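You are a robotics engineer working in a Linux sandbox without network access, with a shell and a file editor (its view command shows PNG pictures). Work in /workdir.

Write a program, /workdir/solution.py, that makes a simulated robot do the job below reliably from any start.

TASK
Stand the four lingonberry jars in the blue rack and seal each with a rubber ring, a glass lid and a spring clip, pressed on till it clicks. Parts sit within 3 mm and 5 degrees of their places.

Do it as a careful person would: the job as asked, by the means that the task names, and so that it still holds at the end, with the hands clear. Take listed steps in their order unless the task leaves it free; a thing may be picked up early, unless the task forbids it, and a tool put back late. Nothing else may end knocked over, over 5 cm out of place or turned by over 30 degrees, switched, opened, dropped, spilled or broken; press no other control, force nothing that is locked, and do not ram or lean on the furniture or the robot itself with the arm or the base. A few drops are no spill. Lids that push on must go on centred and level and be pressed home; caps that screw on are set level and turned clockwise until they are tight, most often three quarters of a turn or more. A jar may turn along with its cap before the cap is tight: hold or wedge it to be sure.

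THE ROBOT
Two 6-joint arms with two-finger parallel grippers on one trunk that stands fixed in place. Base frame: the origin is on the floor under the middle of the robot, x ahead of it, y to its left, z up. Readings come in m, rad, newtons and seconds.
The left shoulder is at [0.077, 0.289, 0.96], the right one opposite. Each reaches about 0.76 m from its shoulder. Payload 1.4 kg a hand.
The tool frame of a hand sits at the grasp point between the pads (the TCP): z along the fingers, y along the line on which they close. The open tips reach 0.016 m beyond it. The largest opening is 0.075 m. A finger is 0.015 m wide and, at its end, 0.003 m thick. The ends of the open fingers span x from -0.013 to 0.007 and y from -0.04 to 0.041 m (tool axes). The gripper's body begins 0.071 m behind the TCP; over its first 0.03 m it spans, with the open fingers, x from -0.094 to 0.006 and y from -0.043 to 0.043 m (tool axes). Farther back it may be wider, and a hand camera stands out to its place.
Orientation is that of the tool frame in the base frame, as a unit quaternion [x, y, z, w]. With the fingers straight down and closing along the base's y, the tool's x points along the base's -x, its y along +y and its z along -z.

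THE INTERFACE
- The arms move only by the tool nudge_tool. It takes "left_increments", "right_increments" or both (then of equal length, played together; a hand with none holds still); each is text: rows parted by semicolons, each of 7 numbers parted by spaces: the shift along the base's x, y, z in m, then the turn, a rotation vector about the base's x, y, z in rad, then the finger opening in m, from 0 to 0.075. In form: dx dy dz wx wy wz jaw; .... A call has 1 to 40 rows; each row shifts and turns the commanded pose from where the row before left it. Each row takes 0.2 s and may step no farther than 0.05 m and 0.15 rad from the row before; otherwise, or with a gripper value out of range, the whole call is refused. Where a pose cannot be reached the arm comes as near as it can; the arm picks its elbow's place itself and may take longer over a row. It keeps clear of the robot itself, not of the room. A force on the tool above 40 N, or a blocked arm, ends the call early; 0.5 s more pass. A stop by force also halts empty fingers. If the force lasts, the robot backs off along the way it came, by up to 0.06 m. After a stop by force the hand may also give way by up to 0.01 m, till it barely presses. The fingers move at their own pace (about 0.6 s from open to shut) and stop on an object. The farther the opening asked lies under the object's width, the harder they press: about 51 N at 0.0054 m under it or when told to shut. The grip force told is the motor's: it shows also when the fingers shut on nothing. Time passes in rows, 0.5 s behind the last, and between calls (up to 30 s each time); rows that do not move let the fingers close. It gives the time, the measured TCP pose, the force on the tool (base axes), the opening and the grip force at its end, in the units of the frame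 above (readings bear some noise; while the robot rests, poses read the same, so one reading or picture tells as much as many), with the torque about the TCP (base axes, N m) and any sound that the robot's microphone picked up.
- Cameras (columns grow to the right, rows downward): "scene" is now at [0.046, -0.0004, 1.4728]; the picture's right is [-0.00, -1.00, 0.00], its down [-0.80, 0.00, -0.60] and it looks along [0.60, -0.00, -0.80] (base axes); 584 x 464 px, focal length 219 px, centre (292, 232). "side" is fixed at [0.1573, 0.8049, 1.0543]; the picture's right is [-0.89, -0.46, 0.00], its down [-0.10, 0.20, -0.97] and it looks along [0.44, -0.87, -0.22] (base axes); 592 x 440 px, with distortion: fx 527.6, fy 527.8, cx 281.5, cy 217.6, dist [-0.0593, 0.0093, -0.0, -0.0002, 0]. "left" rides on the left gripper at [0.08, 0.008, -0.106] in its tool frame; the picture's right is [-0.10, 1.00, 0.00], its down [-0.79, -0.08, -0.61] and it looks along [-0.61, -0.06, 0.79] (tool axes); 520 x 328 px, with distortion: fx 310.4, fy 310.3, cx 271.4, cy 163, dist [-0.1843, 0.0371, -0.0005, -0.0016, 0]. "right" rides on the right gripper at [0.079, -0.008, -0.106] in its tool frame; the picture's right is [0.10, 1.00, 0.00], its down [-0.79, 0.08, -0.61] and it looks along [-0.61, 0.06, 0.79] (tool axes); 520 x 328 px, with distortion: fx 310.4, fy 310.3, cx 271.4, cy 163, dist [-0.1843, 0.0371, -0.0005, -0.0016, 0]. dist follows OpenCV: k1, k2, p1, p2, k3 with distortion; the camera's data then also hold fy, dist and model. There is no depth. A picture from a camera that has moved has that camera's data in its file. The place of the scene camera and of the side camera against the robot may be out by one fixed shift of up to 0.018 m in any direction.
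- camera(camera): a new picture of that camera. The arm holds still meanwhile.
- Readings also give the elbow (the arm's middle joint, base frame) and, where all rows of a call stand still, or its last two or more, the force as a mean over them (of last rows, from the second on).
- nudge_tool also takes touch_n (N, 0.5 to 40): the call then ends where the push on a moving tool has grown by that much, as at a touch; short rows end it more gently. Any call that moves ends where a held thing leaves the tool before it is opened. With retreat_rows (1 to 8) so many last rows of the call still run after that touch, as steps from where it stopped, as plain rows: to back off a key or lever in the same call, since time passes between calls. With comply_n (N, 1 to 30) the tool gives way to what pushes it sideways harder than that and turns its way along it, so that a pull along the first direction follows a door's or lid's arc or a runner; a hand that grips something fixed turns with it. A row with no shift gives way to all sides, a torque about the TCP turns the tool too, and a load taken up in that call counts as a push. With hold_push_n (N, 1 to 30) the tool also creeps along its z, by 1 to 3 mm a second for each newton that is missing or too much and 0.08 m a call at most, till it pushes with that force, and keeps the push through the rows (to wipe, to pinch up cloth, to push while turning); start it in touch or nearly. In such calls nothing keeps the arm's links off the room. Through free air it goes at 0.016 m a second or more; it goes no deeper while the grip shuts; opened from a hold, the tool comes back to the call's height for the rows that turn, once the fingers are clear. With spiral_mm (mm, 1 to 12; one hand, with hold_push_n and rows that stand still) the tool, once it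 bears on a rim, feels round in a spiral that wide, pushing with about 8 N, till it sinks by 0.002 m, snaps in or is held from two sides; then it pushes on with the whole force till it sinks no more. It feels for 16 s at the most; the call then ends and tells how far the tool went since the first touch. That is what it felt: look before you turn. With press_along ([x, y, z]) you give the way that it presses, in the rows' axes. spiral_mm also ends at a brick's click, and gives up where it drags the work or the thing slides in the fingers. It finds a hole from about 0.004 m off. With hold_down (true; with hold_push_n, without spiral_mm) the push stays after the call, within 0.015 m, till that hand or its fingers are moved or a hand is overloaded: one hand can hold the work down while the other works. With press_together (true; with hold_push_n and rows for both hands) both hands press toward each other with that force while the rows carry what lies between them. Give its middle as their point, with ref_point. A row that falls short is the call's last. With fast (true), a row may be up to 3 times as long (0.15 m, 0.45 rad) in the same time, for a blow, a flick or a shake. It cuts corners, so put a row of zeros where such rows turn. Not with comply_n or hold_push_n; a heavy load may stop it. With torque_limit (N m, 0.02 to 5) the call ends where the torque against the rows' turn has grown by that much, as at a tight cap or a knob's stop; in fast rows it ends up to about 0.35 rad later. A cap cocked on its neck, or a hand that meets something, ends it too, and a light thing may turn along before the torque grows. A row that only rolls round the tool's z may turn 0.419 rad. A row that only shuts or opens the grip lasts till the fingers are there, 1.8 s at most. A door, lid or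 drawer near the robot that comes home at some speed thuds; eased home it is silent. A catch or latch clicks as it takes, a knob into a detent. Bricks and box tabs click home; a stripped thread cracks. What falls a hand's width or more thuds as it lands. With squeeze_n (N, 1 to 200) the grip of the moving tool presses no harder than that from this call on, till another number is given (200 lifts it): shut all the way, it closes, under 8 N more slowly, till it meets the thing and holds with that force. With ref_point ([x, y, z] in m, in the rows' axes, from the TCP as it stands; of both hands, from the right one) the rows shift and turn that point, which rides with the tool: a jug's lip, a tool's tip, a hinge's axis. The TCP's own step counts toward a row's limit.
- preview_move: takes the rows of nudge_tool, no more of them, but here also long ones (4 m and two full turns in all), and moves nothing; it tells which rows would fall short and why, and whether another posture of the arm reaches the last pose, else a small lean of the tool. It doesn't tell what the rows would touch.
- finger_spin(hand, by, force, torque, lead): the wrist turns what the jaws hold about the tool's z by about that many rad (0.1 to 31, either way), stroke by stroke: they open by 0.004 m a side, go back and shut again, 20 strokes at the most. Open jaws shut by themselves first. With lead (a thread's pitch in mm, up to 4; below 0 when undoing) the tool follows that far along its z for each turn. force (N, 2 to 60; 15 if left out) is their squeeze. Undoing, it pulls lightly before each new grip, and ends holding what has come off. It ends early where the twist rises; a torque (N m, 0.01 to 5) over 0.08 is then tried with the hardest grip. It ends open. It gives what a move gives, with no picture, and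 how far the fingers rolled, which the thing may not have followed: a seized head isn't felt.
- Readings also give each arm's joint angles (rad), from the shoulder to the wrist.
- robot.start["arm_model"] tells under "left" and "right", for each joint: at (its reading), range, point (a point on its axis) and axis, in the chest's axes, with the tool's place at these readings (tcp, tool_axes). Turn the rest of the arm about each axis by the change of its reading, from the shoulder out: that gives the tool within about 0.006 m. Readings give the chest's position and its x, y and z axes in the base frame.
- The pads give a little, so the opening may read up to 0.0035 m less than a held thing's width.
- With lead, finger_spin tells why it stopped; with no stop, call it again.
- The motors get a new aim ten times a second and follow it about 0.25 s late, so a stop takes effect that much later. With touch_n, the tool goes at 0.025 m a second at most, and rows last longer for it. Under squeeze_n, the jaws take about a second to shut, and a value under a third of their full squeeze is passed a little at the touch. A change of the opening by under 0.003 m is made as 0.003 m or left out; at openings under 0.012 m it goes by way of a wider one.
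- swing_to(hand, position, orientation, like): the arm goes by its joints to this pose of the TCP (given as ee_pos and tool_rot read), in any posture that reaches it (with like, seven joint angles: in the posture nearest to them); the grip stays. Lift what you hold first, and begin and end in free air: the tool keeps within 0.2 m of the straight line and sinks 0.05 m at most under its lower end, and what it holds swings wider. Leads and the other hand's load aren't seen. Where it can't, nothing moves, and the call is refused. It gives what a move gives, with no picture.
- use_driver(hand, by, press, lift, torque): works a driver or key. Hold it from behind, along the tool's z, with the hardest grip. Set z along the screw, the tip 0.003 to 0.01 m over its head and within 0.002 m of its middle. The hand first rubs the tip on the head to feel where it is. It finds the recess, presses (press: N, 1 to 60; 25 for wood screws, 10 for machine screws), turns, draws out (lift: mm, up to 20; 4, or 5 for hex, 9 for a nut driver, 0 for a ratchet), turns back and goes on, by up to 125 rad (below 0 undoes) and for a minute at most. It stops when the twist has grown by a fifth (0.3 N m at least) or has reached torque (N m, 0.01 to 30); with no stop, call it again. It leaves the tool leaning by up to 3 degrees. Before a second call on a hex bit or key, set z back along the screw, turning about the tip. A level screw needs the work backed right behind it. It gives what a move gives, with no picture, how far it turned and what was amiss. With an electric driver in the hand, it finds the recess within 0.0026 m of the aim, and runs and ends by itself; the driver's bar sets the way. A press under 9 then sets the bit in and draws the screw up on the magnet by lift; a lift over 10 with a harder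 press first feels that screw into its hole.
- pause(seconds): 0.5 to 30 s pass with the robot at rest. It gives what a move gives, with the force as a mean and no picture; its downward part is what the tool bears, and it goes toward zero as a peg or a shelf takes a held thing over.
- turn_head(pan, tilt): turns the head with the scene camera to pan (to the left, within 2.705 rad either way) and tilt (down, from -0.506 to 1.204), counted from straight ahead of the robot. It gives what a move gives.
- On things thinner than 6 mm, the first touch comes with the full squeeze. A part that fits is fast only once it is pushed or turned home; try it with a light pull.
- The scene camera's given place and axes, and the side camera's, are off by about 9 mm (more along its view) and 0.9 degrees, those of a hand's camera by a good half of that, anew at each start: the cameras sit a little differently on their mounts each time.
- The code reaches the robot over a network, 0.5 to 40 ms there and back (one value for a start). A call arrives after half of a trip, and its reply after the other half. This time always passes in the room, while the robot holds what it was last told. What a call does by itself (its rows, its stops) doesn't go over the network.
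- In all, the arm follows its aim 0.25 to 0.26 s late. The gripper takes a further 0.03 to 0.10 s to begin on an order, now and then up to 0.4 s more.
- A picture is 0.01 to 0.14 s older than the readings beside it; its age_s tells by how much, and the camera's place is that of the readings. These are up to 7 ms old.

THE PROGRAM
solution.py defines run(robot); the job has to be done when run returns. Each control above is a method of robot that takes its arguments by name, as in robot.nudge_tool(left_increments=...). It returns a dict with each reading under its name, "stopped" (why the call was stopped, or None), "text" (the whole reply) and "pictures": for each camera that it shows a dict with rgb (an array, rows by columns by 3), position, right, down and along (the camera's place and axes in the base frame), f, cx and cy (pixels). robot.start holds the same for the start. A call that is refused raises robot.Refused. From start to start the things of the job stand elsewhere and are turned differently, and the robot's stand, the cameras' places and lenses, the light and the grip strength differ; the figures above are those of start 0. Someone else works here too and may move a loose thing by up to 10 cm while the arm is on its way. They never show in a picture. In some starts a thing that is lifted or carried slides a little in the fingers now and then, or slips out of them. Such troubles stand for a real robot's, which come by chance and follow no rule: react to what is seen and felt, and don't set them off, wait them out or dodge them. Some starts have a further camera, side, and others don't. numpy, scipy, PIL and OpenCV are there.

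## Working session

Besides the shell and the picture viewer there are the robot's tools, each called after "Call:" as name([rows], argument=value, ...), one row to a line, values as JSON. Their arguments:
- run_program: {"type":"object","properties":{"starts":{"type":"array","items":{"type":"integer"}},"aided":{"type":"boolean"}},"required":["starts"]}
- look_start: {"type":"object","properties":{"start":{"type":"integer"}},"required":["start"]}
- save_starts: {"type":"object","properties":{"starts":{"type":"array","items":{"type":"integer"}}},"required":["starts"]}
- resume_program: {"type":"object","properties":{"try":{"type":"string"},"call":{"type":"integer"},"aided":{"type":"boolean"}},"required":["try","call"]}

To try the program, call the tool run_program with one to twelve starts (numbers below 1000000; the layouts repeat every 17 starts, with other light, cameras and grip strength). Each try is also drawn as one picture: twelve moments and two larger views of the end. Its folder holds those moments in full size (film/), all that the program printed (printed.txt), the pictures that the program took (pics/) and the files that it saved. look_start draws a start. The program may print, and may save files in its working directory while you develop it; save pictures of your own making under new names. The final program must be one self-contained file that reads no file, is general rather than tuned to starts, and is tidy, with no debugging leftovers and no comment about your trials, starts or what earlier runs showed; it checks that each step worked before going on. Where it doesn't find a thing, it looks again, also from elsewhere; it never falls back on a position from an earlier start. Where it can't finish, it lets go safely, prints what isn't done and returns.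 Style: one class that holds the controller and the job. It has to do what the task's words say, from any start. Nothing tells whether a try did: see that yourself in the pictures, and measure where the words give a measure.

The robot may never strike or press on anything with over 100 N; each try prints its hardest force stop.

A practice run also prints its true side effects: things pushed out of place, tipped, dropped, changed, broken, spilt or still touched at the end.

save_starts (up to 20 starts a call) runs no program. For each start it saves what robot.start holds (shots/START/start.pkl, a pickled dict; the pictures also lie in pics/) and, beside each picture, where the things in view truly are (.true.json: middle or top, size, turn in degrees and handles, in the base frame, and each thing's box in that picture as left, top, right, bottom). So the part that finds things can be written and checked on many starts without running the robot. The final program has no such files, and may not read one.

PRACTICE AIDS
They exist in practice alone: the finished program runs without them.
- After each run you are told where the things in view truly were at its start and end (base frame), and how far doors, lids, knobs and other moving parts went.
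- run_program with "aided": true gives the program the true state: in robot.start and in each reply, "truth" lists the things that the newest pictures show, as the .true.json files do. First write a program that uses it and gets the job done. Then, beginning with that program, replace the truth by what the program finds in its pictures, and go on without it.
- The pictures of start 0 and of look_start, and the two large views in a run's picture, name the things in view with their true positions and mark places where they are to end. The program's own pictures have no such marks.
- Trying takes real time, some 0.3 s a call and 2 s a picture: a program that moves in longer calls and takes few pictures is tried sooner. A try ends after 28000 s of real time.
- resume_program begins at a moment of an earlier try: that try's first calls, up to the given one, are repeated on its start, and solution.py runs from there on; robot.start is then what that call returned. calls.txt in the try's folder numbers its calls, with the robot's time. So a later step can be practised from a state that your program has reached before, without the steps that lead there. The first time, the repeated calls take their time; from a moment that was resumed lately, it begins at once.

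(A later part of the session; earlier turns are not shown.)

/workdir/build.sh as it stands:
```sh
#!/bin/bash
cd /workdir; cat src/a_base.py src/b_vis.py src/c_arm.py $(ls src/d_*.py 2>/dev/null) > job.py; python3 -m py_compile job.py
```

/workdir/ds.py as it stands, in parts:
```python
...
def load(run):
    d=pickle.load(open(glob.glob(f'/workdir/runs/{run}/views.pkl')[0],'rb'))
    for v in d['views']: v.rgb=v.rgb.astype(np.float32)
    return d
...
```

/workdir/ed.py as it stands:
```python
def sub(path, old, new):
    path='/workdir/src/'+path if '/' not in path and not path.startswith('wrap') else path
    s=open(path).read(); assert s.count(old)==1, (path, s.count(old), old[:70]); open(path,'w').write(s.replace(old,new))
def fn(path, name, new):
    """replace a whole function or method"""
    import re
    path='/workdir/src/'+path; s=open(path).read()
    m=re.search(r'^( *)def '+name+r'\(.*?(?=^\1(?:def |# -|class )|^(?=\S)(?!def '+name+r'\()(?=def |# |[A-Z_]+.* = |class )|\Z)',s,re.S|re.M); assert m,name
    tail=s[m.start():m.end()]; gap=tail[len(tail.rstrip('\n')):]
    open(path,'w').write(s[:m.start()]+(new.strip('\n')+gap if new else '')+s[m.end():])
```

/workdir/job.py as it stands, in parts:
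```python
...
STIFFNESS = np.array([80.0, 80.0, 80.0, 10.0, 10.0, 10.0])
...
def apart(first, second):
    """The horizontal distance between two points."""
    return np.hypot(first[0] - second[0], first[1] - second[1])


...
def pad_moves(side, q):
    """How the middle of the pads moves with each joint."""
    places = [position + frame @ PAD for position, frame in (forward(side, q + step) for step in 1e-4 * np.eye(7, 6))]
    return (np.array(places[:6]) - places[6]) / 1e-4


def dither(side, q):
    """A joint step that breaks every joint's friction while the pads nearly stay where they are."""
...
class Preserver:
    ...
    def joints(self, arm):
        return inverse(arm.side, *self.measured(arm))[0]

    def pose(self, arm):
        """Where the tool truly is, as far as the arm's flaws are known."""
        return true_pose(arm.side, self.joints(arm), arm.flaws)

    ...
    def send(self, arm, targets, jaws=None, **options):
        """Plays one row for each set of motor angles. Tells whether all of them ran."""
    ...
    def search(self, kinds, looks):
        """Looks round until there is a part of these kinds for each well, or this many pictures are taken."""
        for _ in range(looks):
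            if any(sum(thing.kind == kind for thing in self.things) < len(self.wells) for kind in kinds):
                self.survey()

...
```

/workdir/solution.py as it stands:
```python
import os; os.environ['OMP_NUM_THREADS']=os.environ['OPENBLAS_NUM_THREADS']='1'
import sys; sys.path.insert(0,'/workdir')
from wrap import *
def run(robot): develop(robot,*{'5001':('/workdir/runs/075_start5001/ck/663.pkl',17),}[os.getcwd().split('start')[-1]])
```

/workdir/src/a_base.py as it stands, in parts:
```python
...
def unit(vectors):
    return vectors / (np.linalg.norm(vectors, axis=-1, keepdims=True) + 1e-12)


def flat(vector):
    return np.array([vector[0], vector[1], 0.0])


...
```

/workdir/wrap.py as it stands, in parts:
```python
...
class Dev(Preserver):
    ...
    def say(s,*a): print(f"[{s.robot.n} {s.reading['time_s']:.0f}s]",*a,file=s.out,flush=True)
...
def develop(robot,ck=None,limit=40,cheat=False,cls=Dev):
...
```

```bash
cd /workdir && cut -c1-170 runs/076_start5001/out.txt | head -50; cp job.py solution.py
```

```text
[663 1058s] === step 16 clip known 2 plan 1.0s left [0.363 0.243 0.745] tilt 1.8 cost 0.1 lean 15 yaw -11 side 0
[669 1069s]  seen [0.3653 0.2383 0.7497] tilt 0.0 score 0.69 ([0.388, 0.23, 0.772], 0)
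[671 1072s]  again (-0.1 0.5 0.0)
[672 1076s]  in err (0.4 0.3 1.1)
[677 1083s]  load (13.5 0.4 47.8) d (0.4 0.4 0.7) pitch 15.9 roll -0.6 score 0.76/0.70 w 0.0143
[681 1089s]  load (13.5 0.4 47.8) d (0.2 -0.4 0.1) pitch 16.2 roll -0.1 score 0.72/0.67 w 0.0143
[681 1089s]  jar ('(-2.3 -10.6 -1.5)', 0.77)
[687 1099s]  load (12.5 -0.1 48.3) d (-1.0 -0.5 0.5) pitch 14.1 roll 0.0 score 0.67/0.61 w 0.0143
[687 1099s]  jar ('(-1.7 -10.8 -0.8)', 0.63)
[691 1109s]  lower True load off seat (-2.1 0.3 1.8)
[694 1117s]   ! left ['heard: snap']
[695 1118s]  press heard: snap steps 3 before (-2.0 0.1 6.8) moved (-2.3 1.9 -0.9)
[701 1124s]  EXAMINE clip seated tilt 0.3 0.66 (-4.5 -7.9 1.6) truth (0.826, 0, '(0.0 0.1)')
[701 1124s] === step 17 clip known 1 plan 0.4s left [0.296 0.344 0.727] tilt 3.9 cost 0.1 lean 5 yaw 26 side 0
[705 1132s]  seen [0.2948 0.3419 0.7496] tilt 0.2 score 0.69 ([0.308, 0.335, 0.772], 0)
[709 1137s]  seen [0.2949 0.3419 0.7497] tilt 0.1 score 0.69 ([0.308, 0.335, 0.772], 0)
[711 1140s]  again (0.8 -0.0 0.0)
[712 1144s]  in err (0.1 -0.3 0.2)
[717 1150s]  load (6.2 0.5 48.0) d (0.4 0.5 1.4) pitch 4.2 roll -0.8 score 0.74/0.29 w 0.0143
[721 1157s]  load (6.2 0.5 48.0) d (0.3 -0.1 -0.1) pitch 5.0 roll -0.4 score 0.68/0.68 w 0.0143
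[721 1157s]  jar ('(1.8 -5.9 0.3)', 0.82)
[725 1162s]  load (6.2 0.5 48.0) d (0.3 -0.2 -0.4) pitch 4.5 roll -0.4 score 0.65/0.65 w 0.0143
[725 1162s]  jar ('(-0.2 -8.1 -0.1)', 0.72)
[729 1172s]  lower True load off seat (0.1 -0.0 -0.6)
[733 1184s]   ! left ['heard: snap']
[734 1184s]  press heard: snap steps 4 before (0.0 -0.0 4.4) moved (-1.0 0.5 -1.4)
[740 1191s]  EXAMINE clip seated tilt 0.8 0.66 (0.4 -7.7 -1.7) truth (0.826, 0, '(0.2 0.1)')
[741 1195s] ok Well 1: jar sealed
[741 1195s] ok Well 2: jar sealed
[741 1195s] ok Well 3: jar sealed
[741 1195s] ok Well 4: jar sealed
[741 1195s] stacks [4, 4, 4, 4]
[741 1195s] real 201
```

```bash
cd /workdir && cat > solution.py <<'EOF'
import os; os.environ['OMP_NUM_THREADS']=os.environ['OPENBLAS_NUM_THREADS']='1'
import sys; sys.path.insert(0,'/workdir')
from wrap import *
class Mis(Dev):
    def lower(s,arm,po,fr,seat):
        t=arm.load.thing
        if t.kind=='clip' and not getattr(t,'mis',False):
            t.mis=True; s.k=getattr(s,'k',0)+1
            off=unit(flat(fr[:,0]))*(0.009 if s.k%2 else -0.009)+unit(flat(fr[:,1]))*0.003
            r=super().lower(arm,po+off,fr,seat); s.say(' MISAIMED, verdict',r); return True
        return super().lower(arm,po,fr,seat)
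def run(robot): develop(robot,'/workdir/runs/075_start5001/ck/591.pkl',22,cls=Mis)
EOF
```

```text
(no output)
```

Call:
resume_program(try="075_start5001", call=591, aided=true)

```text
start 5001: the program ran to its end; ended at 1644 s after 409 calls; force stops 0; side effects: none; picture: runs/077_start5001/film.png
truly, at the start (base frame, m): preserving rack middle [0.401, 0.039, 0.759], turned -87.0 degrees; lingonberry jar middle [0.522, 0.457, 0.776], turned -79.0 degrees; rubber ring middle [0.465, 0.237, 0.767], turned -84.0 degrees; glass lid middle [0.497, 0.327, 0.756], turned 147.0 degrees; lingonberry jar middle [0.451, -0.343, 0.786], turned -88.0 degrees; rubber ring middle [0.444, -0.143, 0.767], turned -88.0 degrees; glass lid middle [0.564, -0.249, 0.746], turned 128.0 degrees; lingonberry jar middle [0.29, 0.437, 0.786], turned 92.0 degrees; rubber ring middle [0.296, 0.22, 0.767], turned -84.0 degrees; glass lid middle [0.382, 0.455, 0.756], turned -149.0 degrees; lingonberry jar middle [0.256, -0.455, 0.768], turned -6.0 degrees; rubber ring middle [0.274, -0.149, 0.767], turned -88.0 degrees; glass lid middle [0.357, -0.362, 0.756], turned 104.0 degrees; spring clip middle [0.387, 0.229, 0.772], turned -84.0 degrees; spring clip middle [0.367, -0.197, 0.772], turned 7.0 degrees; spring clip middle [0.307, 0.334, 0.772], turned 87.0 degrees
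truly, at the end (base frame, m): preserving rack middle [0.401, 0.039, 0.759], turned -87.0 degrees; lingonberry jar middle [0.454, -0.007, 0.784], turned -124.0 degrees; rubber ring middle [0.448, 0.092, 0.813], turned -101.0 degrees; glass lid middle [0.448, 0.092, 0.821], turned 114.0 degrees; lingonberry jar middle [0.359, -0.004, 0.784], turned -29.0 degrees; rubber ring middle [0.371, 0.022, 0.791], turned -44.0 degrees; glass lid middle [0.454, -0.006, 0.821], turned 160.0 degrees; lingonberry jar middle [0.449, 0.092, 0.784], turned -3.0 degrees; rubber ring middle [0.348, 0.085, 0.813], turned -79.0 degrees; glass lid middle [0.348, 0.086, 0.821], turned 144.0 degrees; lingonberry jar middle [0.349, 0.086, 0.784], turned 64.0 degrees; rubber ring middle [0.454, -0.007, 0.813], turned -46.0 degrees; glass lid middle [0.374, 0.029, 0.794], turned 156.0 degrees; spring clip middle [0.46, -0.009, 0.826], turned -111.0 degrees; spring clip middle [0.344, 0.09, 0.826], turned 44.0 degrees; spring clip middle [0.447, 0.098, 0.826], turned 19.0 degrees
```

```bash
cd /workdir && cp job.py solution.py; grep -v " seen \| again \| in err" runs/077_start5001/out.txt | cut -c1-160 | head -120
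```

```text
[591 932s] === step 14 clip known 4 plan 1.1s right [ 0.358 -0.193  0.746] tilt 1.6 cost 0.1 lean 15 yaw 20 side 0
[606 954s]  load (13.5 -0.1 49.3) d (-0.2 -0.1 2.7) pitch 16.2 roll 0.0 score 0.75/0.59 w 0.0143
[610 961s]  load (13.5 -0.1 49.3) d (0.0 0.0 -0.4) pitch 16.1 roll -0.0 score 0.69/0.68 w 0.0143
[610 961s]  jar ('(2.1 0.5 0.4)', 0.81)
[614 966s]  load (13.5 -0.1 49.3) d (-0.4 -0.0 0.8) pitch 16.4 roll 0.6 score 0.67/0.68 w 0.0143
[614 966s]  jar ('(2.3 0.2 0.5)', 0.68)
[618 977s]  lower True load off seat (-4.8 -2.4 1.1)
[618 977s]  MISAIMED, verdict True
[623 991s]   ! right ['heard: snap']
[624 992s]  press heard: snap steps 5 before (2.3 2.6 6.1) moved (3.5 0.6 -2.5)
[630 1000s]  EXAMINE clip seated tilt 0.2 0.62 (-0.0 -3.2 -0.5) truth (0.826, 0, '(-0.6 -0.5)')
[630 1000s] === step 15 clip known 3 plan 0.9s right [ 0.27  -0.242  0.746] tilt 2.5 cost 0.3 lean 10 yaw 61 side 0
[644 1024s]  load (7.1 -0.3 48.3) d (-1.7 -0.3 1.7) pitch 10.0 roll 0.4 score 0.80/0.63 w 0.0143
[648 1030s]  load (7.3 -0.0 48.3) d (0.2 0.2 0.0) pitch 10.9 roll 0.3 score 0.70/0.65 w 0.0143
[648 1030s]  jar ('(-5.0 -3.7 -0.5)', 0.72)
[652 1035s]  load (7.3 -0.0 48.3) d (0.1 0.1 -0.4) pitch 10.5 roll -0.3 score 0.74/0.72 w 0.0143
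[652 1035s]  jar ('(-5.1 -2.5 -0.2)', 0.72)
[655 1043s]  lower False load off seat (12.8 17.1 17.1)
[655 1043s]  MISAIMED, verdict False
[663 1070s]   ! right ['stopped in row 13 (right hand): the arm was blocked; the commanded pose is now the measured one']
[665 1071s]  press  steps 9 before (6.5 6.9 21.9) moved (8.9 10.5 -18.2)
[669 1078s]  load (7.3 -0.0 48.3) d (4.6 4.4 4.1) pitch 20.1 roll -0.2 score 0.32/0.14 w 0.0145
[669 1078s]  jar ('(-6.2 -3.1 -0.4)', 0.69)
[673 1088s]  lower False load off seat (3.0 3.4 34.5)
[678 1096s]  load (15.0 0.3 40.7) d (7.7 0.3 -7.5) pitch 25.5 roll 0.3 score 0.37/0.00 w 0.0145
[678 1096s]  jar ('(-5.6 -2.3 -0.4)', 0.64)
[681 1104s] TROUBLE the arm doesn't get to where it is sent
[688 1116s]  SET DOWN clip [ 0.279 -0.246  0.763] tilt 0.3 lean 25 calls 7
[688 1116s] === step 16 clip known 3 plan 0.8s right [ 0.279 -0.246  0.763] tilt 0.3 cost 0.4 lean 0 yaw 14 side 0
[704 1143s]  load (7.1 0.2 48.8) d (-0.9 0.2 2.4) pitch 9.4 roll -0.5 score 0.71/0.56 w 0.0145
[708 1150s]  load (7.1 0.2 48.8) d (-0.0 0.3 -0.5) pitch 9.2 roll -0.9 score 0.66/0.65 w 0.0145
[708 1150s]  jar None
[720 1172s]  load (7.1 0.2 48.8) d (-0.7 0.5 1.2) pitch 9.3 roll -0.3 score 0.68/0.68 w 0.0145
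[720 1172s]  jar None
[732 1195s]  load (7.1 0.2 48.8) d (-0.9 0.6 1.4) pitch 9.3 roll -0.2 score 0.67/0.66 w 0.0145
[732 1195s]  jar None
[738 1204s] TROUBLE the place for the clip can't be seen
[749 1227s]  SET DOWN clip [ 0.273 -0.257  0.747] tilt 0.4 lean 9 calls 10
[757 1238s]  EXAMINE lid missing tilt 0.1 0.82 (1.5 -0.5 0.0) truth (0.794, 73, '(15.0 32.0)')
[761 1241s]  survey {'jar': 4, 'ring': 4, 'lid': 3, 'clip': 4}
[767 1252s]  survey {'jar': 4, 'ring': 4, 'lid': 3, 'clip': 4}
[771 1260s]  survey {'jar': 4, 'ring': 4, 'lid': 3, 'clip': 4}
[771 1260s] === step 17 clip known 3 plan 0.6s left [0.363 0.243 0.745] tilt 1.8 cost 0.1 lean 15 yaw -11 side 0
[783 1282s]  load (13.3 0.5 47.5) d (2.2 0.5 0.1) pitch 16.0 roll -0.7 score 0.75/0.28 w 0.0143
[787 1288s]  load (13.3 0.5 47.5) d (0.3 -0.4 0.1) pitch 16.4 roll -0.2 score 0.70/0.66 w 0.0143
[787 1288s]  jar ('(1.9 -4.8 -0.8)', 0.75)
[791 1293s]  load (13.3 0.5 47.5) d (0.1 -0.5 0.2) pitch 16.0 roll -0.2 score 0.65/0.62 w 0.0143
[791 1293s]  jar ('(1.4 -5.6 -0.9)', 0.64)
[794 1301s]  lower True load off seat (-4.2 4.6 2.8)
[794 1301s]  MISAIMED, verdict True
[797 1309s]   ! left ['heard: snap']
[798 1310s]  press heard: snap steps 3 before (1.0 -2.6 7.8) moved (0.9 -0.3 -1.6)
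[804 1316s]  EXAMINE clip seated tilt 0.3 0.66 (-0.7 -1.8 -0.3) truth (0.826, 0, '(0.1 0.3)')
[804 1316s] === step 18 clip known 2 plan 0.3s left [0.293 0.35  0.744] tilt 4.7 cost 0.1 lean 10 yaw 42 side 0
[818 1338s]  load (5.2 0.5 49.2) d (-0.2 0.5 2.3) pitch 4.3 roll -0.6 score 0.75/0.32 w 0.0143
[822 1345s]  load (5.2 0.5 49.2) d (0.7 -0.1 -0.7) pitch 5.0 roll -0.4 score 0.70/0.69 w 0.0143
[822 1345s]  jar ('(1.8 -1.6 0.6)', 0.84)
[826 1350s]  load (5.2 0.5 49.2) d (0.8 -0.4 -1.2) pitch 4.6 roll -0.3 score 0.64/0.63 w 0.0143
[826 1350s]  jar ('(1.0 -1.3 0.1)', 0.74)
[829 1358s]  lower True load off seat (5.4 -2.1 3.8)
[829 1358s]  MISAIMED, verdict True
[832 1365s]   ! left ['heard: snap']
[833 1366s]  press heard: snap steps 3 before (-3.5 -0.4 8.8) moved (-4.4 2.7 -7.8)
[839 1373s]  EXAMINE clip seated tilt 0.7 0.68 (2.3 -1.9 -1.2) truth (0.826, 0, '(0.1 0.0)')
[839 1373s] === step 19 lid known 0 plan 0.1s None
[843 1376s]  survey {'jar': 4, 'ring': 4, 'lid': 3, 'clip': 4}
[847 1382s]  survey {'jar': 4, 'ring': 4, 'lid': 3, 'clip': 4}
[851 1388s]  survey {'jar': 4, 'ring': 4, 'lid': 3, 'clip': 4}
[855 1394s]  survey {'jar': 4, 'ring': 4, 'lid': 3, 'clip': 4}
[861 1405s]  survey {'jar': 4, 'ring': 4, 'lid': 3, 'clip': 4}
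[865 1411s]  survey {'jar': 4, 'ring': 4, 'lid': 3, 'clip': 4}
[871 1421s]  survey {'jar': 4, 'ring': 4, 'lid': 3, 'clip': 4}
[875 1427s]  survey {'jar': 4, 'ring': 4, 'lid': 3, 'clip': 4}
[879 1433s]  survey {'jar': 4, 'ring': 4, 'lid': 3, 'clip': 4}
[885 1443s]  survey {'jar': 4, 'ring': 4, 'lid': 3, 'clip': 4}
[891 1453s]  survey {'jar': 4, 'ring': 4, 'lid': 3, 'clip': 4}
[895 1461s]  survey {'jar': 4, 'ring': 4, 'lid': 3, 'clip': 4}
[899 1468s]  survey {'jar': 4, 'ring': 4, 'lid': 3, 'clip': 4}
[903 1474s]  survey {'jar': 4, 'ring': 4, 'lid': 3, 'clip': 4}
[909 1484s]  survey {'jar': 4, 'ring': 4, 'lid': 3, 'clip': 4}
[915 1492s]  survey {'jar': 4, 'ring': 4, 'lid': 3, 'clip': 4}
[915 1492s] === step 20 lid known 0 plan 0.1s None
[919 1499s]  survey {'jar': 4, 'ring': 4, 'lid': 3, 'clip': 4}
[923 1506s]  survey {'jar': 4, 'ring': 4, 'lid': 3, 'clip': 4}
[927 1512s]  survey {'jar': 4, 'ring': 4, 'lid': 3, 'clip': 4}
[933 1523s]  survey {'jar': 4, 'ring': 4, 'lid': 3, 'clip': 4}
[939 1534s]  survey {'jar': 4, 'ring': 4, 'lid': 3, 'clip': 4}
[945 1545s]  survey {'jar': 4, 'ring': 4, 'lid': 3, 'clip': 4}
[951 1557s]  survey {'jar': 4, 'ring': 4, 'lid': 3, 'clip': 4}
[957 1568s]  survey {'jar': 4, 'ring': 4, 'lid': 3, 'clip': 4}
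[963 1577s]  survey {'jar': 4, 'ring': 4, 'lid': 3, 'clip': 4}
[967 1583s]  survey {'jar': 4, 'ring': 4, 'lid': 3, 'clip': 4}
[973 1593s]  survey {'jar': 4, 'ring': 4, 'lid': 3, 'clip': 4}
[979 1604s]  survey {'jar': 4, 'ring': 4, 'lid': 3, 'clip': 4}
[985 1615s]  survey {'jar': 4, 'ring': 4, 'lid': 3, 'clip': 4}
[989 1622s]  survey {'jar': 4, 'ring': 4, 'lid': 3, 'clip': 4}
[995 1631s]  survey {'jar': 4, 'ring': 4, 'lid': 3, 'clip': 4}
[999 1638s]  survey {'jar': 4, 'ring': 4, 'lid': 3, 'clip': 4}
[999 1638s] === step 21 lid known 0 plan 0.1s None
[1000 1644s] TROUBLE Well 1: not done, it lacks lid, clip
[1000 1644s] ok Well 2: jar sealed
[1000 1644s] ok Well 3: jar sealed
[1000 1644s] ok Well 4: jar sealed
[1000 1644s] stacks [2, 4, 4, 4]
[1000 1644s] real 1000
```

```bash
cd /workdir && python3 - <<'EOF'
import glob,re,numpy as np
R=[]
for f in glob.glob('runs/0[67][0-9]_*/out.txt'):
    for l in open(f):
        m=re.search(r'press (.*?) ?steps (\d+) before \((.*?)\) moved \((.*?)\)',l)
        if m:
            b=np.array(m[3].split(),float); v=np.array(m[4].split(),float)
            R.append(('snap' in m[1],int(m[2]),np.hypot(*b[:2]),np.hypot(*(b+v)[:2]),np.hypot(*v[:2]),b[2],v[2],f[5:22]))
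ok=np.array([r[1:7] for r in R if r[0]]); print(len(ok))
for n,c in zip('steps before after moved bz vz'.split(),ok.T): print(n,np.percentile(c,[0,5,50,95,99,100]).round(1))
for r in R:
    if not r[0]: print([round(x,1) if isinstance(x,float) else x for x in r])
EOF
```

```text
193
steps [1. 2. 4. 6. 7. 8.]
before [0.  0.3 1.  2.8 4.3 5.1]
after [0.1 0.3 1.5 5.  7.4 8.2]
moved [0.  0.3 1.4 4.5 5.2 5.6]
bz [ 2.   3.2  4.8 10.4 11.5 12.5]
vz [-9.7 -7.4 -1.7 -0.9 -0.7 -0.6]
[False, 5, np.float64(3.0), np.float64(4.2), np.float64(1.3), np.float64(7.1), np.float64(-0.7), '063_start68/out.t']
[False, 8, np.float64(8.1), np.float64(13.7), np.float64(6.1), np.float64(18.3), np.float64(-6.0), '075_start5001/out']
[False, 10, np.float64(2.8), np.float64(1.3), np.float64(1.8), np.float64(8.7), np.float64(-4.7), '063_start23/out.t']
[False, 10, np.float64(0.9), np.float64(0.4), np.float64(1.2), np.float64(6.9), np.float64(-1.5), '063_start23/out.t']
[False, 7, np.float64(1.2), np.float64(1.4), np.float64(0.8), np.float64(16.3), np.float64(-3.6), '063_start23/out.t']
[False, 9, np.float64(9.5), np.float64(23.2), np.float64(13.8), np.float64(21.9), np.float64(-18.2), '077_start5001/out']
[False, 6, np.float64(0.3), np.float64(1.0), np.float64(1.3), np.float64(7.0), np.float64(0.5), '069_start112/out.']
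[False, 4, np.float64(1.8), np.float64(2.4), np.float64(1.6), np.float64(8.0), np.float64(-0.6), '069_start112/out.']
[False, 4, np.float64(1.9), np.float64(3.8), np.float64(2.0), np.float64(4.6), np.float64(0.6), '069_start112/out.']
[False, 5, np.float64(52.7), np.float64(67.4), np.float64(15.1), np.float64(-28.1), np.float64(-12.1), '063_start20/out.t']
[False, 6, np.float64(4.6), np.float64(13.9), np.float64(18.2), np.float64(9.2), np.float64(-5.6), '063_start20/out.t']
```

```bash
cd /workdir && grep -B3 -A2 "press  steps" runs/069_start112/out.txt | cut -c1-170 | head -40; ls old; grep -n "def press" -A14 old/*/d_zput.py | head -60
```

```text
[638 976s]  jar ('(4.9 3.1 -1.2)', 0.73)
[642 986s]  lower True load off seat (-3.8 -1.6 2.0)
[647 993s]   ! right ['stopped in row 3 (right hand): the arm was blocked; the commanded pose is now the measured one']
[649 994s]  press  steps 6 before (-0.1 0.3 7.0) moved (1.0 -0.8 0.5)
[655 1001s]  EXAMINE clip crooked tilt 0.3 0.64 (3.0 0.5 -0.5) truth (0.827, 0, '(1.2 -0.6)')
[655 1001s] === step 16 clip known 4 plan 1.2s right [ 0.551 -0.392  0.746] tilt 1.6 cost 0.4 lean 20 yaw -11 side 0
--
[720 1102s]  jar ('(1.7 3.1 -1.4)', 0.68)
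[724 1113s]  lower True load off seat (2.3 0.1 3.0)
[727 1117s]   ! right ['stopped in row 3 (right hand): the arm was blocked; the commanded pose is now the measured one']
[729 1118s]  press  steps 4 before (1.8 0.0 8.0) moved (-0.0 -1.6 -0.6)
[735 1125s]  EXAMINE clip crooked tilt 0.3 0.61 (2.2 -0.4 0.1) truth (0.827, 0, '(0.7 -0.5)')
[735 1125s] === step 18 clip known 3 plan 1.1s right [ 0.352 -0.417  0.746] tilt 11.5 cost 0.0 lean 10 yaw -22 side 0
--
[833 1270s]  jar ('(2.0 0.5 0.4)', 0.53)
[835 1275s]  lower True load off seat (0.1 -2.0 -0.4)
[838 1279s]   ! left ['stopped in row 3 (left hand): the arm was blocked; the commanded pose is now the measured one']
[840 1281s]  press  steps 4 before (0.0 -1.9 4.6) moved (-0.5 -1.9 0.6)
[846 1288s]  EXAMINE clip crooked tilt 0.7 0.53 (-0.4 3.9 -0.1) truth (0.827, 0, '(0.7 0.7)')
[846 1288s] === step 21 clip known 1 plan 0.5s right [ 0.554 -0.035  0.804] tilt 0.7 cost 2.5 lean 30 yaw 58 side 0
a_base.py
a_base_ctx7b.py
b_vis.py
c_arm.py
d_find.py
d_plan.py
d_take.py
d_zput.py
d_zzjob.py
final_v1.py
src_ctx10a
src_ctx11a
src_ctx5
src_ctx6a
src_ctx7a
src_ctx8a
src_ctx9a
src_v1
old/src_ctx10a/d_zput.py:83:    def press(self, arm):
old/src_ctx10a/d_zput.py-84-        """Pushes straight down, harder and harder, until the clip clicks."""
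old/src_ctx10a/d_zput.py-85-        for force in range(6, 46, 4):
old/src_ctx10a/d_zput.py-86-            q = self.joints(arm)
old/src_ctx10a/d_zput.py-87-            goal, shake = q + arm.bias - force * pad_moves(arm.side, q)[:, 2] / STIFFNESS, dither(arm.side, q)
old/src_ctx10a/d_zput.py-88-            if "snap" in self.heard or not self.send(arm, [goal + shake, goal - shake, goal]):
old/src_ctx10a/d_zput.py-89-                break
old/src_ctx10a/d_zput.py-90-        self.send(arm, [self.joints(arm) + arm.bias])
old/src_ctx10a/d_zput.py-91-        arm.aim = self.pose(arm)
old/src_ctx10a/d_zput.py-92-
old/src_ctx10a/d_zput.py-93-    def let_go(self, arm, opening):
old/src_ctx10a/d_zput.py-94-        """Opens the hand and draws it back."""
old/src_ctx10a/d_zput.py-95-        arm.load = None
old/src_ctx10a/d_zput.py-96-        self.grip(arm, opening)
old/src_ctx10a/d_zput.py-97-        arm.aim = self.pose(arm)
--
old/src_ctx11a/d_zput.py:84:    def press(self, arm):
old/src_ctx11a/d_zput.py-85-        """Pushes straight down, each time harder, until the clip clicks. Each joint is commanded as far beyond its angle
old/src_ctx11a/d_zput.py-86-        as the push bends it, and eased off before the call ends, or the arm would count as blocked."""
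old/src_ctx11a/d_zput.py-87-        for force in range(12, 50, 4):
old/src_ctx11a/d_zput.py-88-            q, ramp = self.joints(arm), list(range(4, force, 4))
old/src_ctx11a/d_zput.py-89-            bend, shake = -pad_moves(arm.side, q)[:, 2] / STIFFNESS, dither(arm.side, q)
old/src_ctx11a/d_zput.py-90-            path = [q + arm.bias + bend * push + shake * (-1) ** i for i, push in enumerate(ramp + [force] * 4 + ramp[::-1])]
old/src_ctx11a/d_zput.py-91-            if "snap" in self.heard or not self.send(arm, path):
old/src_ctx11a/d_zput.py-92-                break
old/src_ctx11a/d_zput.py-93-        self.send(arm, [self.joints(arm) + arm.bias])
old/src_ctx11a/d_zput.py-94-        arm.aim = self.pose(arm)
old/src_ctx11a/d_zput.py-95-
old/src_ctx11a/d_zput.py-96-    def let_go(self, arm, opening):
old/src_ctx11a/d_zput.py-97-        """Opens the hand and draws it back."""
old/src_ctx11a/d_zput.py-98-        arm.load = None
--
old/src_ctx5/d_zput.py:74:    def press(self, arm):
old/src_ctx5/d_zput.py-75-        """Pushes straight down, harder and harder, until the clip clicks."""
old/src_ctx5/d_zput.py-76-        self.heard = ""
old/src_ctx5/d_zput.py-77-        for force in range(6, 46, 4):
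old/src_ctx5/d_zput.py-78-            q = self.joints(arm)
old/src_ctx5/d_zput.py-79-            goal, shake = q + arm.bias - force * pad_moves(arm.side, q)[:, 2] / STIFFNESS, dither(arm.side, q)
old/src_ctx5/d_zput.py-80-            if not self.send(arm, [goal + shake, goal - shake, goal]) or "snap" in self.heard:
old/src_ctx5/d_zput.py-81-                break
old/src_ctx5/d_zput.py-82-        self.send(arm, [self.joints(arm) + arm.bias])
old/src_ctx5/d_zput.py-83-        arm.aim = self.pose(arm)
old/src_ctx5/d_zput.py-84-        return "snap" in self.heard
old/src_ctx5/d_zput.py-85-
old/src_ctx5/d_zput.py-86-    def let_go(self, arm, opening):
old/src_ctx5/d_zput.py-87-        """Opens the hand and draws it back."""
old/src_ctx5/d_zput.py-88-        arm.load = None
--
old/src_ctx6a/d_zput.py:78:    def press(self, arm):
old/src_ctx6a/d_zput.py-79-        """Pushes straight down, harder and harder, until the clip clicks."""
old/src_ctx6a/d_zput.py-80-        for force in range(6, 46, 4):
old/src_ctx6a/d_zput.py-81-            q = self.joints(arm)
old/src_ctx6a/d_zput.py-82-            goal, shake = q + arm.bias - force * pad_moves(arm.side, q)[:, 2] / STIFFNESS, dither(arm.side, q)
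old/src_ctx6a/d_zput.py-83-            if "snap" in self.heard or not self.send(arm, [goal + shake, goal - shake, goal]):
old/src_ctx6a/d_zput.py-84-                break
old/src_ctx6a/d_zput.py-85-        self.send(arm, [self.joints(arm) + arm.bias])
old/src_ctx6a/d_zput.py-86-        arm.aim = self.pose(arm)
old/src_ctx6a/d_zput.py-87-
old/src_ctx6a/d_zput.py-88-    def let_go(self, arm, opening):
old/src_ctx6a/d_zput.py-89-        """Opens the hand and draws it back."""
```

```bash
cd /workdir && python3 - <<'EOF'
from ed import *
fn('d_zput.py','press','''
    def press(self, arm):
        """Pushes straight down, each time harder, until the clip clicks or the hand slides aside, and tells whether it
        has clicked. Each joint is commanded as far beyond its angle as the push bends it, and eased off before the call
        ends, or the arm would count as blocked."""
        start = self.pose(arm)[0]
        for force in range(12, 50, 4):
            q, ramp = self.joints(arm), list(range(4, force, 4))
            bend, shake = -pad_moves(arm.side, q)[:, 2] / STIFFNESS, dither(arm.side, q)
            pushes = ramp + [force] * 4 + ramp[::-1]
            path = [q + arm.bias + bend * push + shake * (-1) ** i for i, push in enumerate(pushes)]
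            if "snap" in self.heard or apart(self.pose(arm)[0], start) > 0.008 or not self.send(arm, path):
                break
        self.send(arm, [self.joints(arm) + arm.bias])
        arm.aim = self.pose(arm)
        return "snap" in self.heard
''')
EOF
./build.sh; awk 'length>120' job.py | wc -l; cat > solution.py <<'EOF'
import os; os.environ['OMP_NUM_THREADS']=os.environ['OPENBLAS_NUM_THREADS']='1'
import sys; sys.path.insert(0,'/workdir')
from wrap import *
class Weak(Dev):
    def press(s,arm):
        t=arm.load.thing
        if getattr(t,'weak',False): return super().press(arm)
        t.weak=True
        q=s.joints(arm); bend,shake=-pad_moves(arm.side,q)[:,2]/STIFFNESS,dither(arm.side,q)
        s.send(arm,[q+arm.bias+bend*p+shake*(-1)**i for i,p in enumerate([4,8,12,12,12,12,8,4])])
        s.send(arm,[s.joints(arm)+arm.bias]); arm.aim=s.pose(arm); s.say(' WEAK press',s.heard); return 'snap' in s.heard
def run(robot): develop(robot,'/workdir/runs/075_start5001/ck/591.pkl',19,cls=Weak)
EOF
```

```text
0
```

Call:
resume_program(try="075_start5001", call=591, aided=true)

```text
start 5001: the program ran to its end; ended at 1260 s after 187 calls; force stops 0; side effects: none; picture: runs/078_start5001/film.png
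truly, at the start (base frame, m): preserving rack middle [0.401, 0.039, 0.759], turned -87.0 degrees; lingonberry jar middle [0.522, 0.457, 0.776], turned -79.0 degrees; rubber ring middle [0.465, 0.237, 0.767], turned -84.0 degrees; glass lid middle [0.497, 0.327, 0.756], turned 147.0 degrees; lingonberry jar middle [0.451, -0.343, 0.786], turned -88.0 degrees; rubber ring middle [0.444, -0.143, 0.767], turned -88.0 degrees; glass lid middle [0.564, -0.249, 0.746], turned 128.0 degrees; lingonberry jar middle [0.29, 0.437, 0.786], turned 92.0 degrees; rubber ring middle [0.296, 0.22, 0.767], turned -84.0 degrees; glass lid middle [0.382, 0.455, 0.756], turned -149.0 degrees; lingonberry jar middle [0.256, -0.455, 0.768], turned -6.0 degrees; rubber ring middle [0.274, -0.149, 0.767], turned -88.0 degrees; glass lid middle [0.357, -0.362, 0.756], turned 104.0 degrees; spring clip middle [0.387, 0.229, 0.772], turned -84.0 degrees; spring clip middle [0.367, -0.197, 0.772], turned 7.0 degrees; spring clip middle [0.307, 0.334, 0.772], turned 87.0 degrees
truly, at the end (base frame, m): preserving rack middle [0.401, 0.039, 0.759], turned -87.0 degrees; lingonberry jar middle [0.454, -0.007, 0.784], turned -125.0 degrees; rubber ring middle [0.448, 0.092, 0.813], turned -101.0 degrees; glass lid middle [0.449, 0.092, 0.821], turned 114.0 degrees; lingonberry jar middle [0.355, -0.014, 0.784], turned -38.0 degrees; rubber ring middle [0.355, -0.014, 0.813], turned -75.0 degrees; glass lid middle [0.453, -0.008, 0.821], turned 155.0 degrees; lingonberry jar middle [0.448, 0.092, 0.784], turned -3.0 degrees; rubber ring middle [0.35, 0.087, 0.813], turned -79.0 degrees; glass lid middle [0.349, 0.087, 0.821], turned 146.0 degrees; lingonberry jar middle [0.35, 0.087, 0.784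], turned 63.0 degrees; rubber ring middle [0.454, -0.008, 0.813], turned -47.0 degrees; glass lid middle [0.355, -0.014, 0.821], turned 158.0 degrees; spring clip middle [0.46, -0.01, 0.826], turned -111.0 degrees; spring clip middle [0.345, 0.092, 0.826], turned 43.0 degrees; spring clip middle [0.446, 0.099, 0.826], turned 20.0 degrees
```

```bash
cd /workdir && cp job.py solution.py; grep -E "===|lower|press|EXAMINE|TROUBLE|ok|stacks" runs/078_start5001/out.txt | cut -c1-130 | head -60
```

```text
[591 932s] === step 14 clip known 4 plan 1.1s right [ 0.358 -0.193  0.746] tilt 1.6 cost 0.1 lean 15 yaw 20 side 0
[618 976s]  lower True load off seat (-1.0 1.0 -0.2)
[620 979s]  WEAK press 
[625 988s]  lower True load off seat (0.1 0.1 -0.2)
[631 1004s]  press heard: snap steps 5 before (-0.1 -0.1 4.8) moved (1.2 0.5 -1.7)
[637 1011s]  EXAMINE clip seated tilt 1.0 0.62 (0.2 -0.9 -1.2) truth (0.826, 0, '(-0.7 0.4)')
[637 1011s] === step 15 clip known 3 plan 0.9s right [ 0.27  -0.242  0.746] tilt 2.5 cost 0.3 lean 10 yaw 61 side 0
[660 1050s]  lower True load off seat (0.6 0.9 0.4)
[662 1053s]  WEAK press 
[668 1064s]  lower True load off seat (-0.6 0.9 0.1)
[674 1080s]  press heard: snap steps 5 before (-0.7 0.8 5.1) moved (0.5 -0.9 -1.0)
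[680 1086s]  EXAMINE clip seated tilt 1.0 0.69 (-5.3 -4.2 -1.2) truth (0.826, 0, '(-5.7 101.4)')
[680 1086s] === step 16 clip known 2 plan 0.6s left [0.363 0.243 0.745] tilt 1.8 cost 0.1 lean 15 yaw -11 side 0
[708 1136s]  lower True load off seat (4.0 -1.9 4.9)
[710 1139s]  WEAK press 
[718 1155s]  lower True load off seat (0.3 -0.1 2.1)
[722 1163s]  press heard: snap steps 3 before (-0.0 -0.1 7.1) moved (-4.5 2.4 -2.7)
[728 1170s]  EXAMINE clip seated tilt 0.6 0.67 (-4.2 -9.1 -0.6) truth (0.826, 0, '(0.1 -0.7)')
[728 1170s] === step 17 clip known 1 plan 0.3s left [0.296 0.344 0.727] tilt 3.9 cost 0.1 lean 5 yaw 26 side 0
[755 1215s]  lower True load off seat (-0.5 0.5 -1.5)
[757 1218s]  WEAK press 
[765 1234s]  lower True load off seat (1.6 -0.2 4.4)
[771 1249s]  press heard: snap steps 5 before (1.4 0.0 9.4) moved (-2.4 1.7 -7.7)
[777 1256s]  EXAMINE clip seated tilt 0.7 0.66 (-0.7 -6.2 -1.0) truth (0.826, 0, '(0.2 1.1)')
[778 1260s] ok Well 1: jar sealed
[778 1260s] ok Well 2: jar sealed
[778 1260s] ok Well 3: jar sealed
[778 1260s] ok Well 4: jar sealed
[778 1260s] stacks [4, 4, 4, 4]
```

```bash
cd /workdir && cp job.py solution.py && cp job.py old/final_v2.py && cp -r src old/src_v2 && md5sum solution.py old/final_v2.py && cat ends.py
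```

```text
0f903ea3e56e57b5f0095700b0afdace  solution.py
0f903ea3e56e57b5f0095700b0afdace  old/final_v2.py
"""montage of the last hand picture of each try: ends.py RUNPREFIX"""
import sys,glob,cv2,numpy as np,os
I=[]
for d in sum((sorted(glob.glob(f'runs/{p}_start*')) for p in sys.argv[1:]),[]):
    F=[f for f in sorted(glob.glob(d+'/pics/*.png'),key=lambda f:int(os.path.basename(f).split('_')[0])) if 'left' in f or 'right' in f]
    im=cv2.resize(cv2.imread(F[-1]),None,fx=.85,fy=.85,interpolation=cv2.INTER_AREA); t=d[5:]
    cv2.putText(im,t,(3,14),0,.5,(0,0,0),3); cv2.putText(im,t,(3,14),0,.5,(0,255,255),1); I.append(im)
I+=[I[0]*0]*(-len(I)%3)
cv2.imwrite('v/a.png',np.vstack([np.hstack(I[i:i+3]) for i in range(0,len(I),3)]))
```

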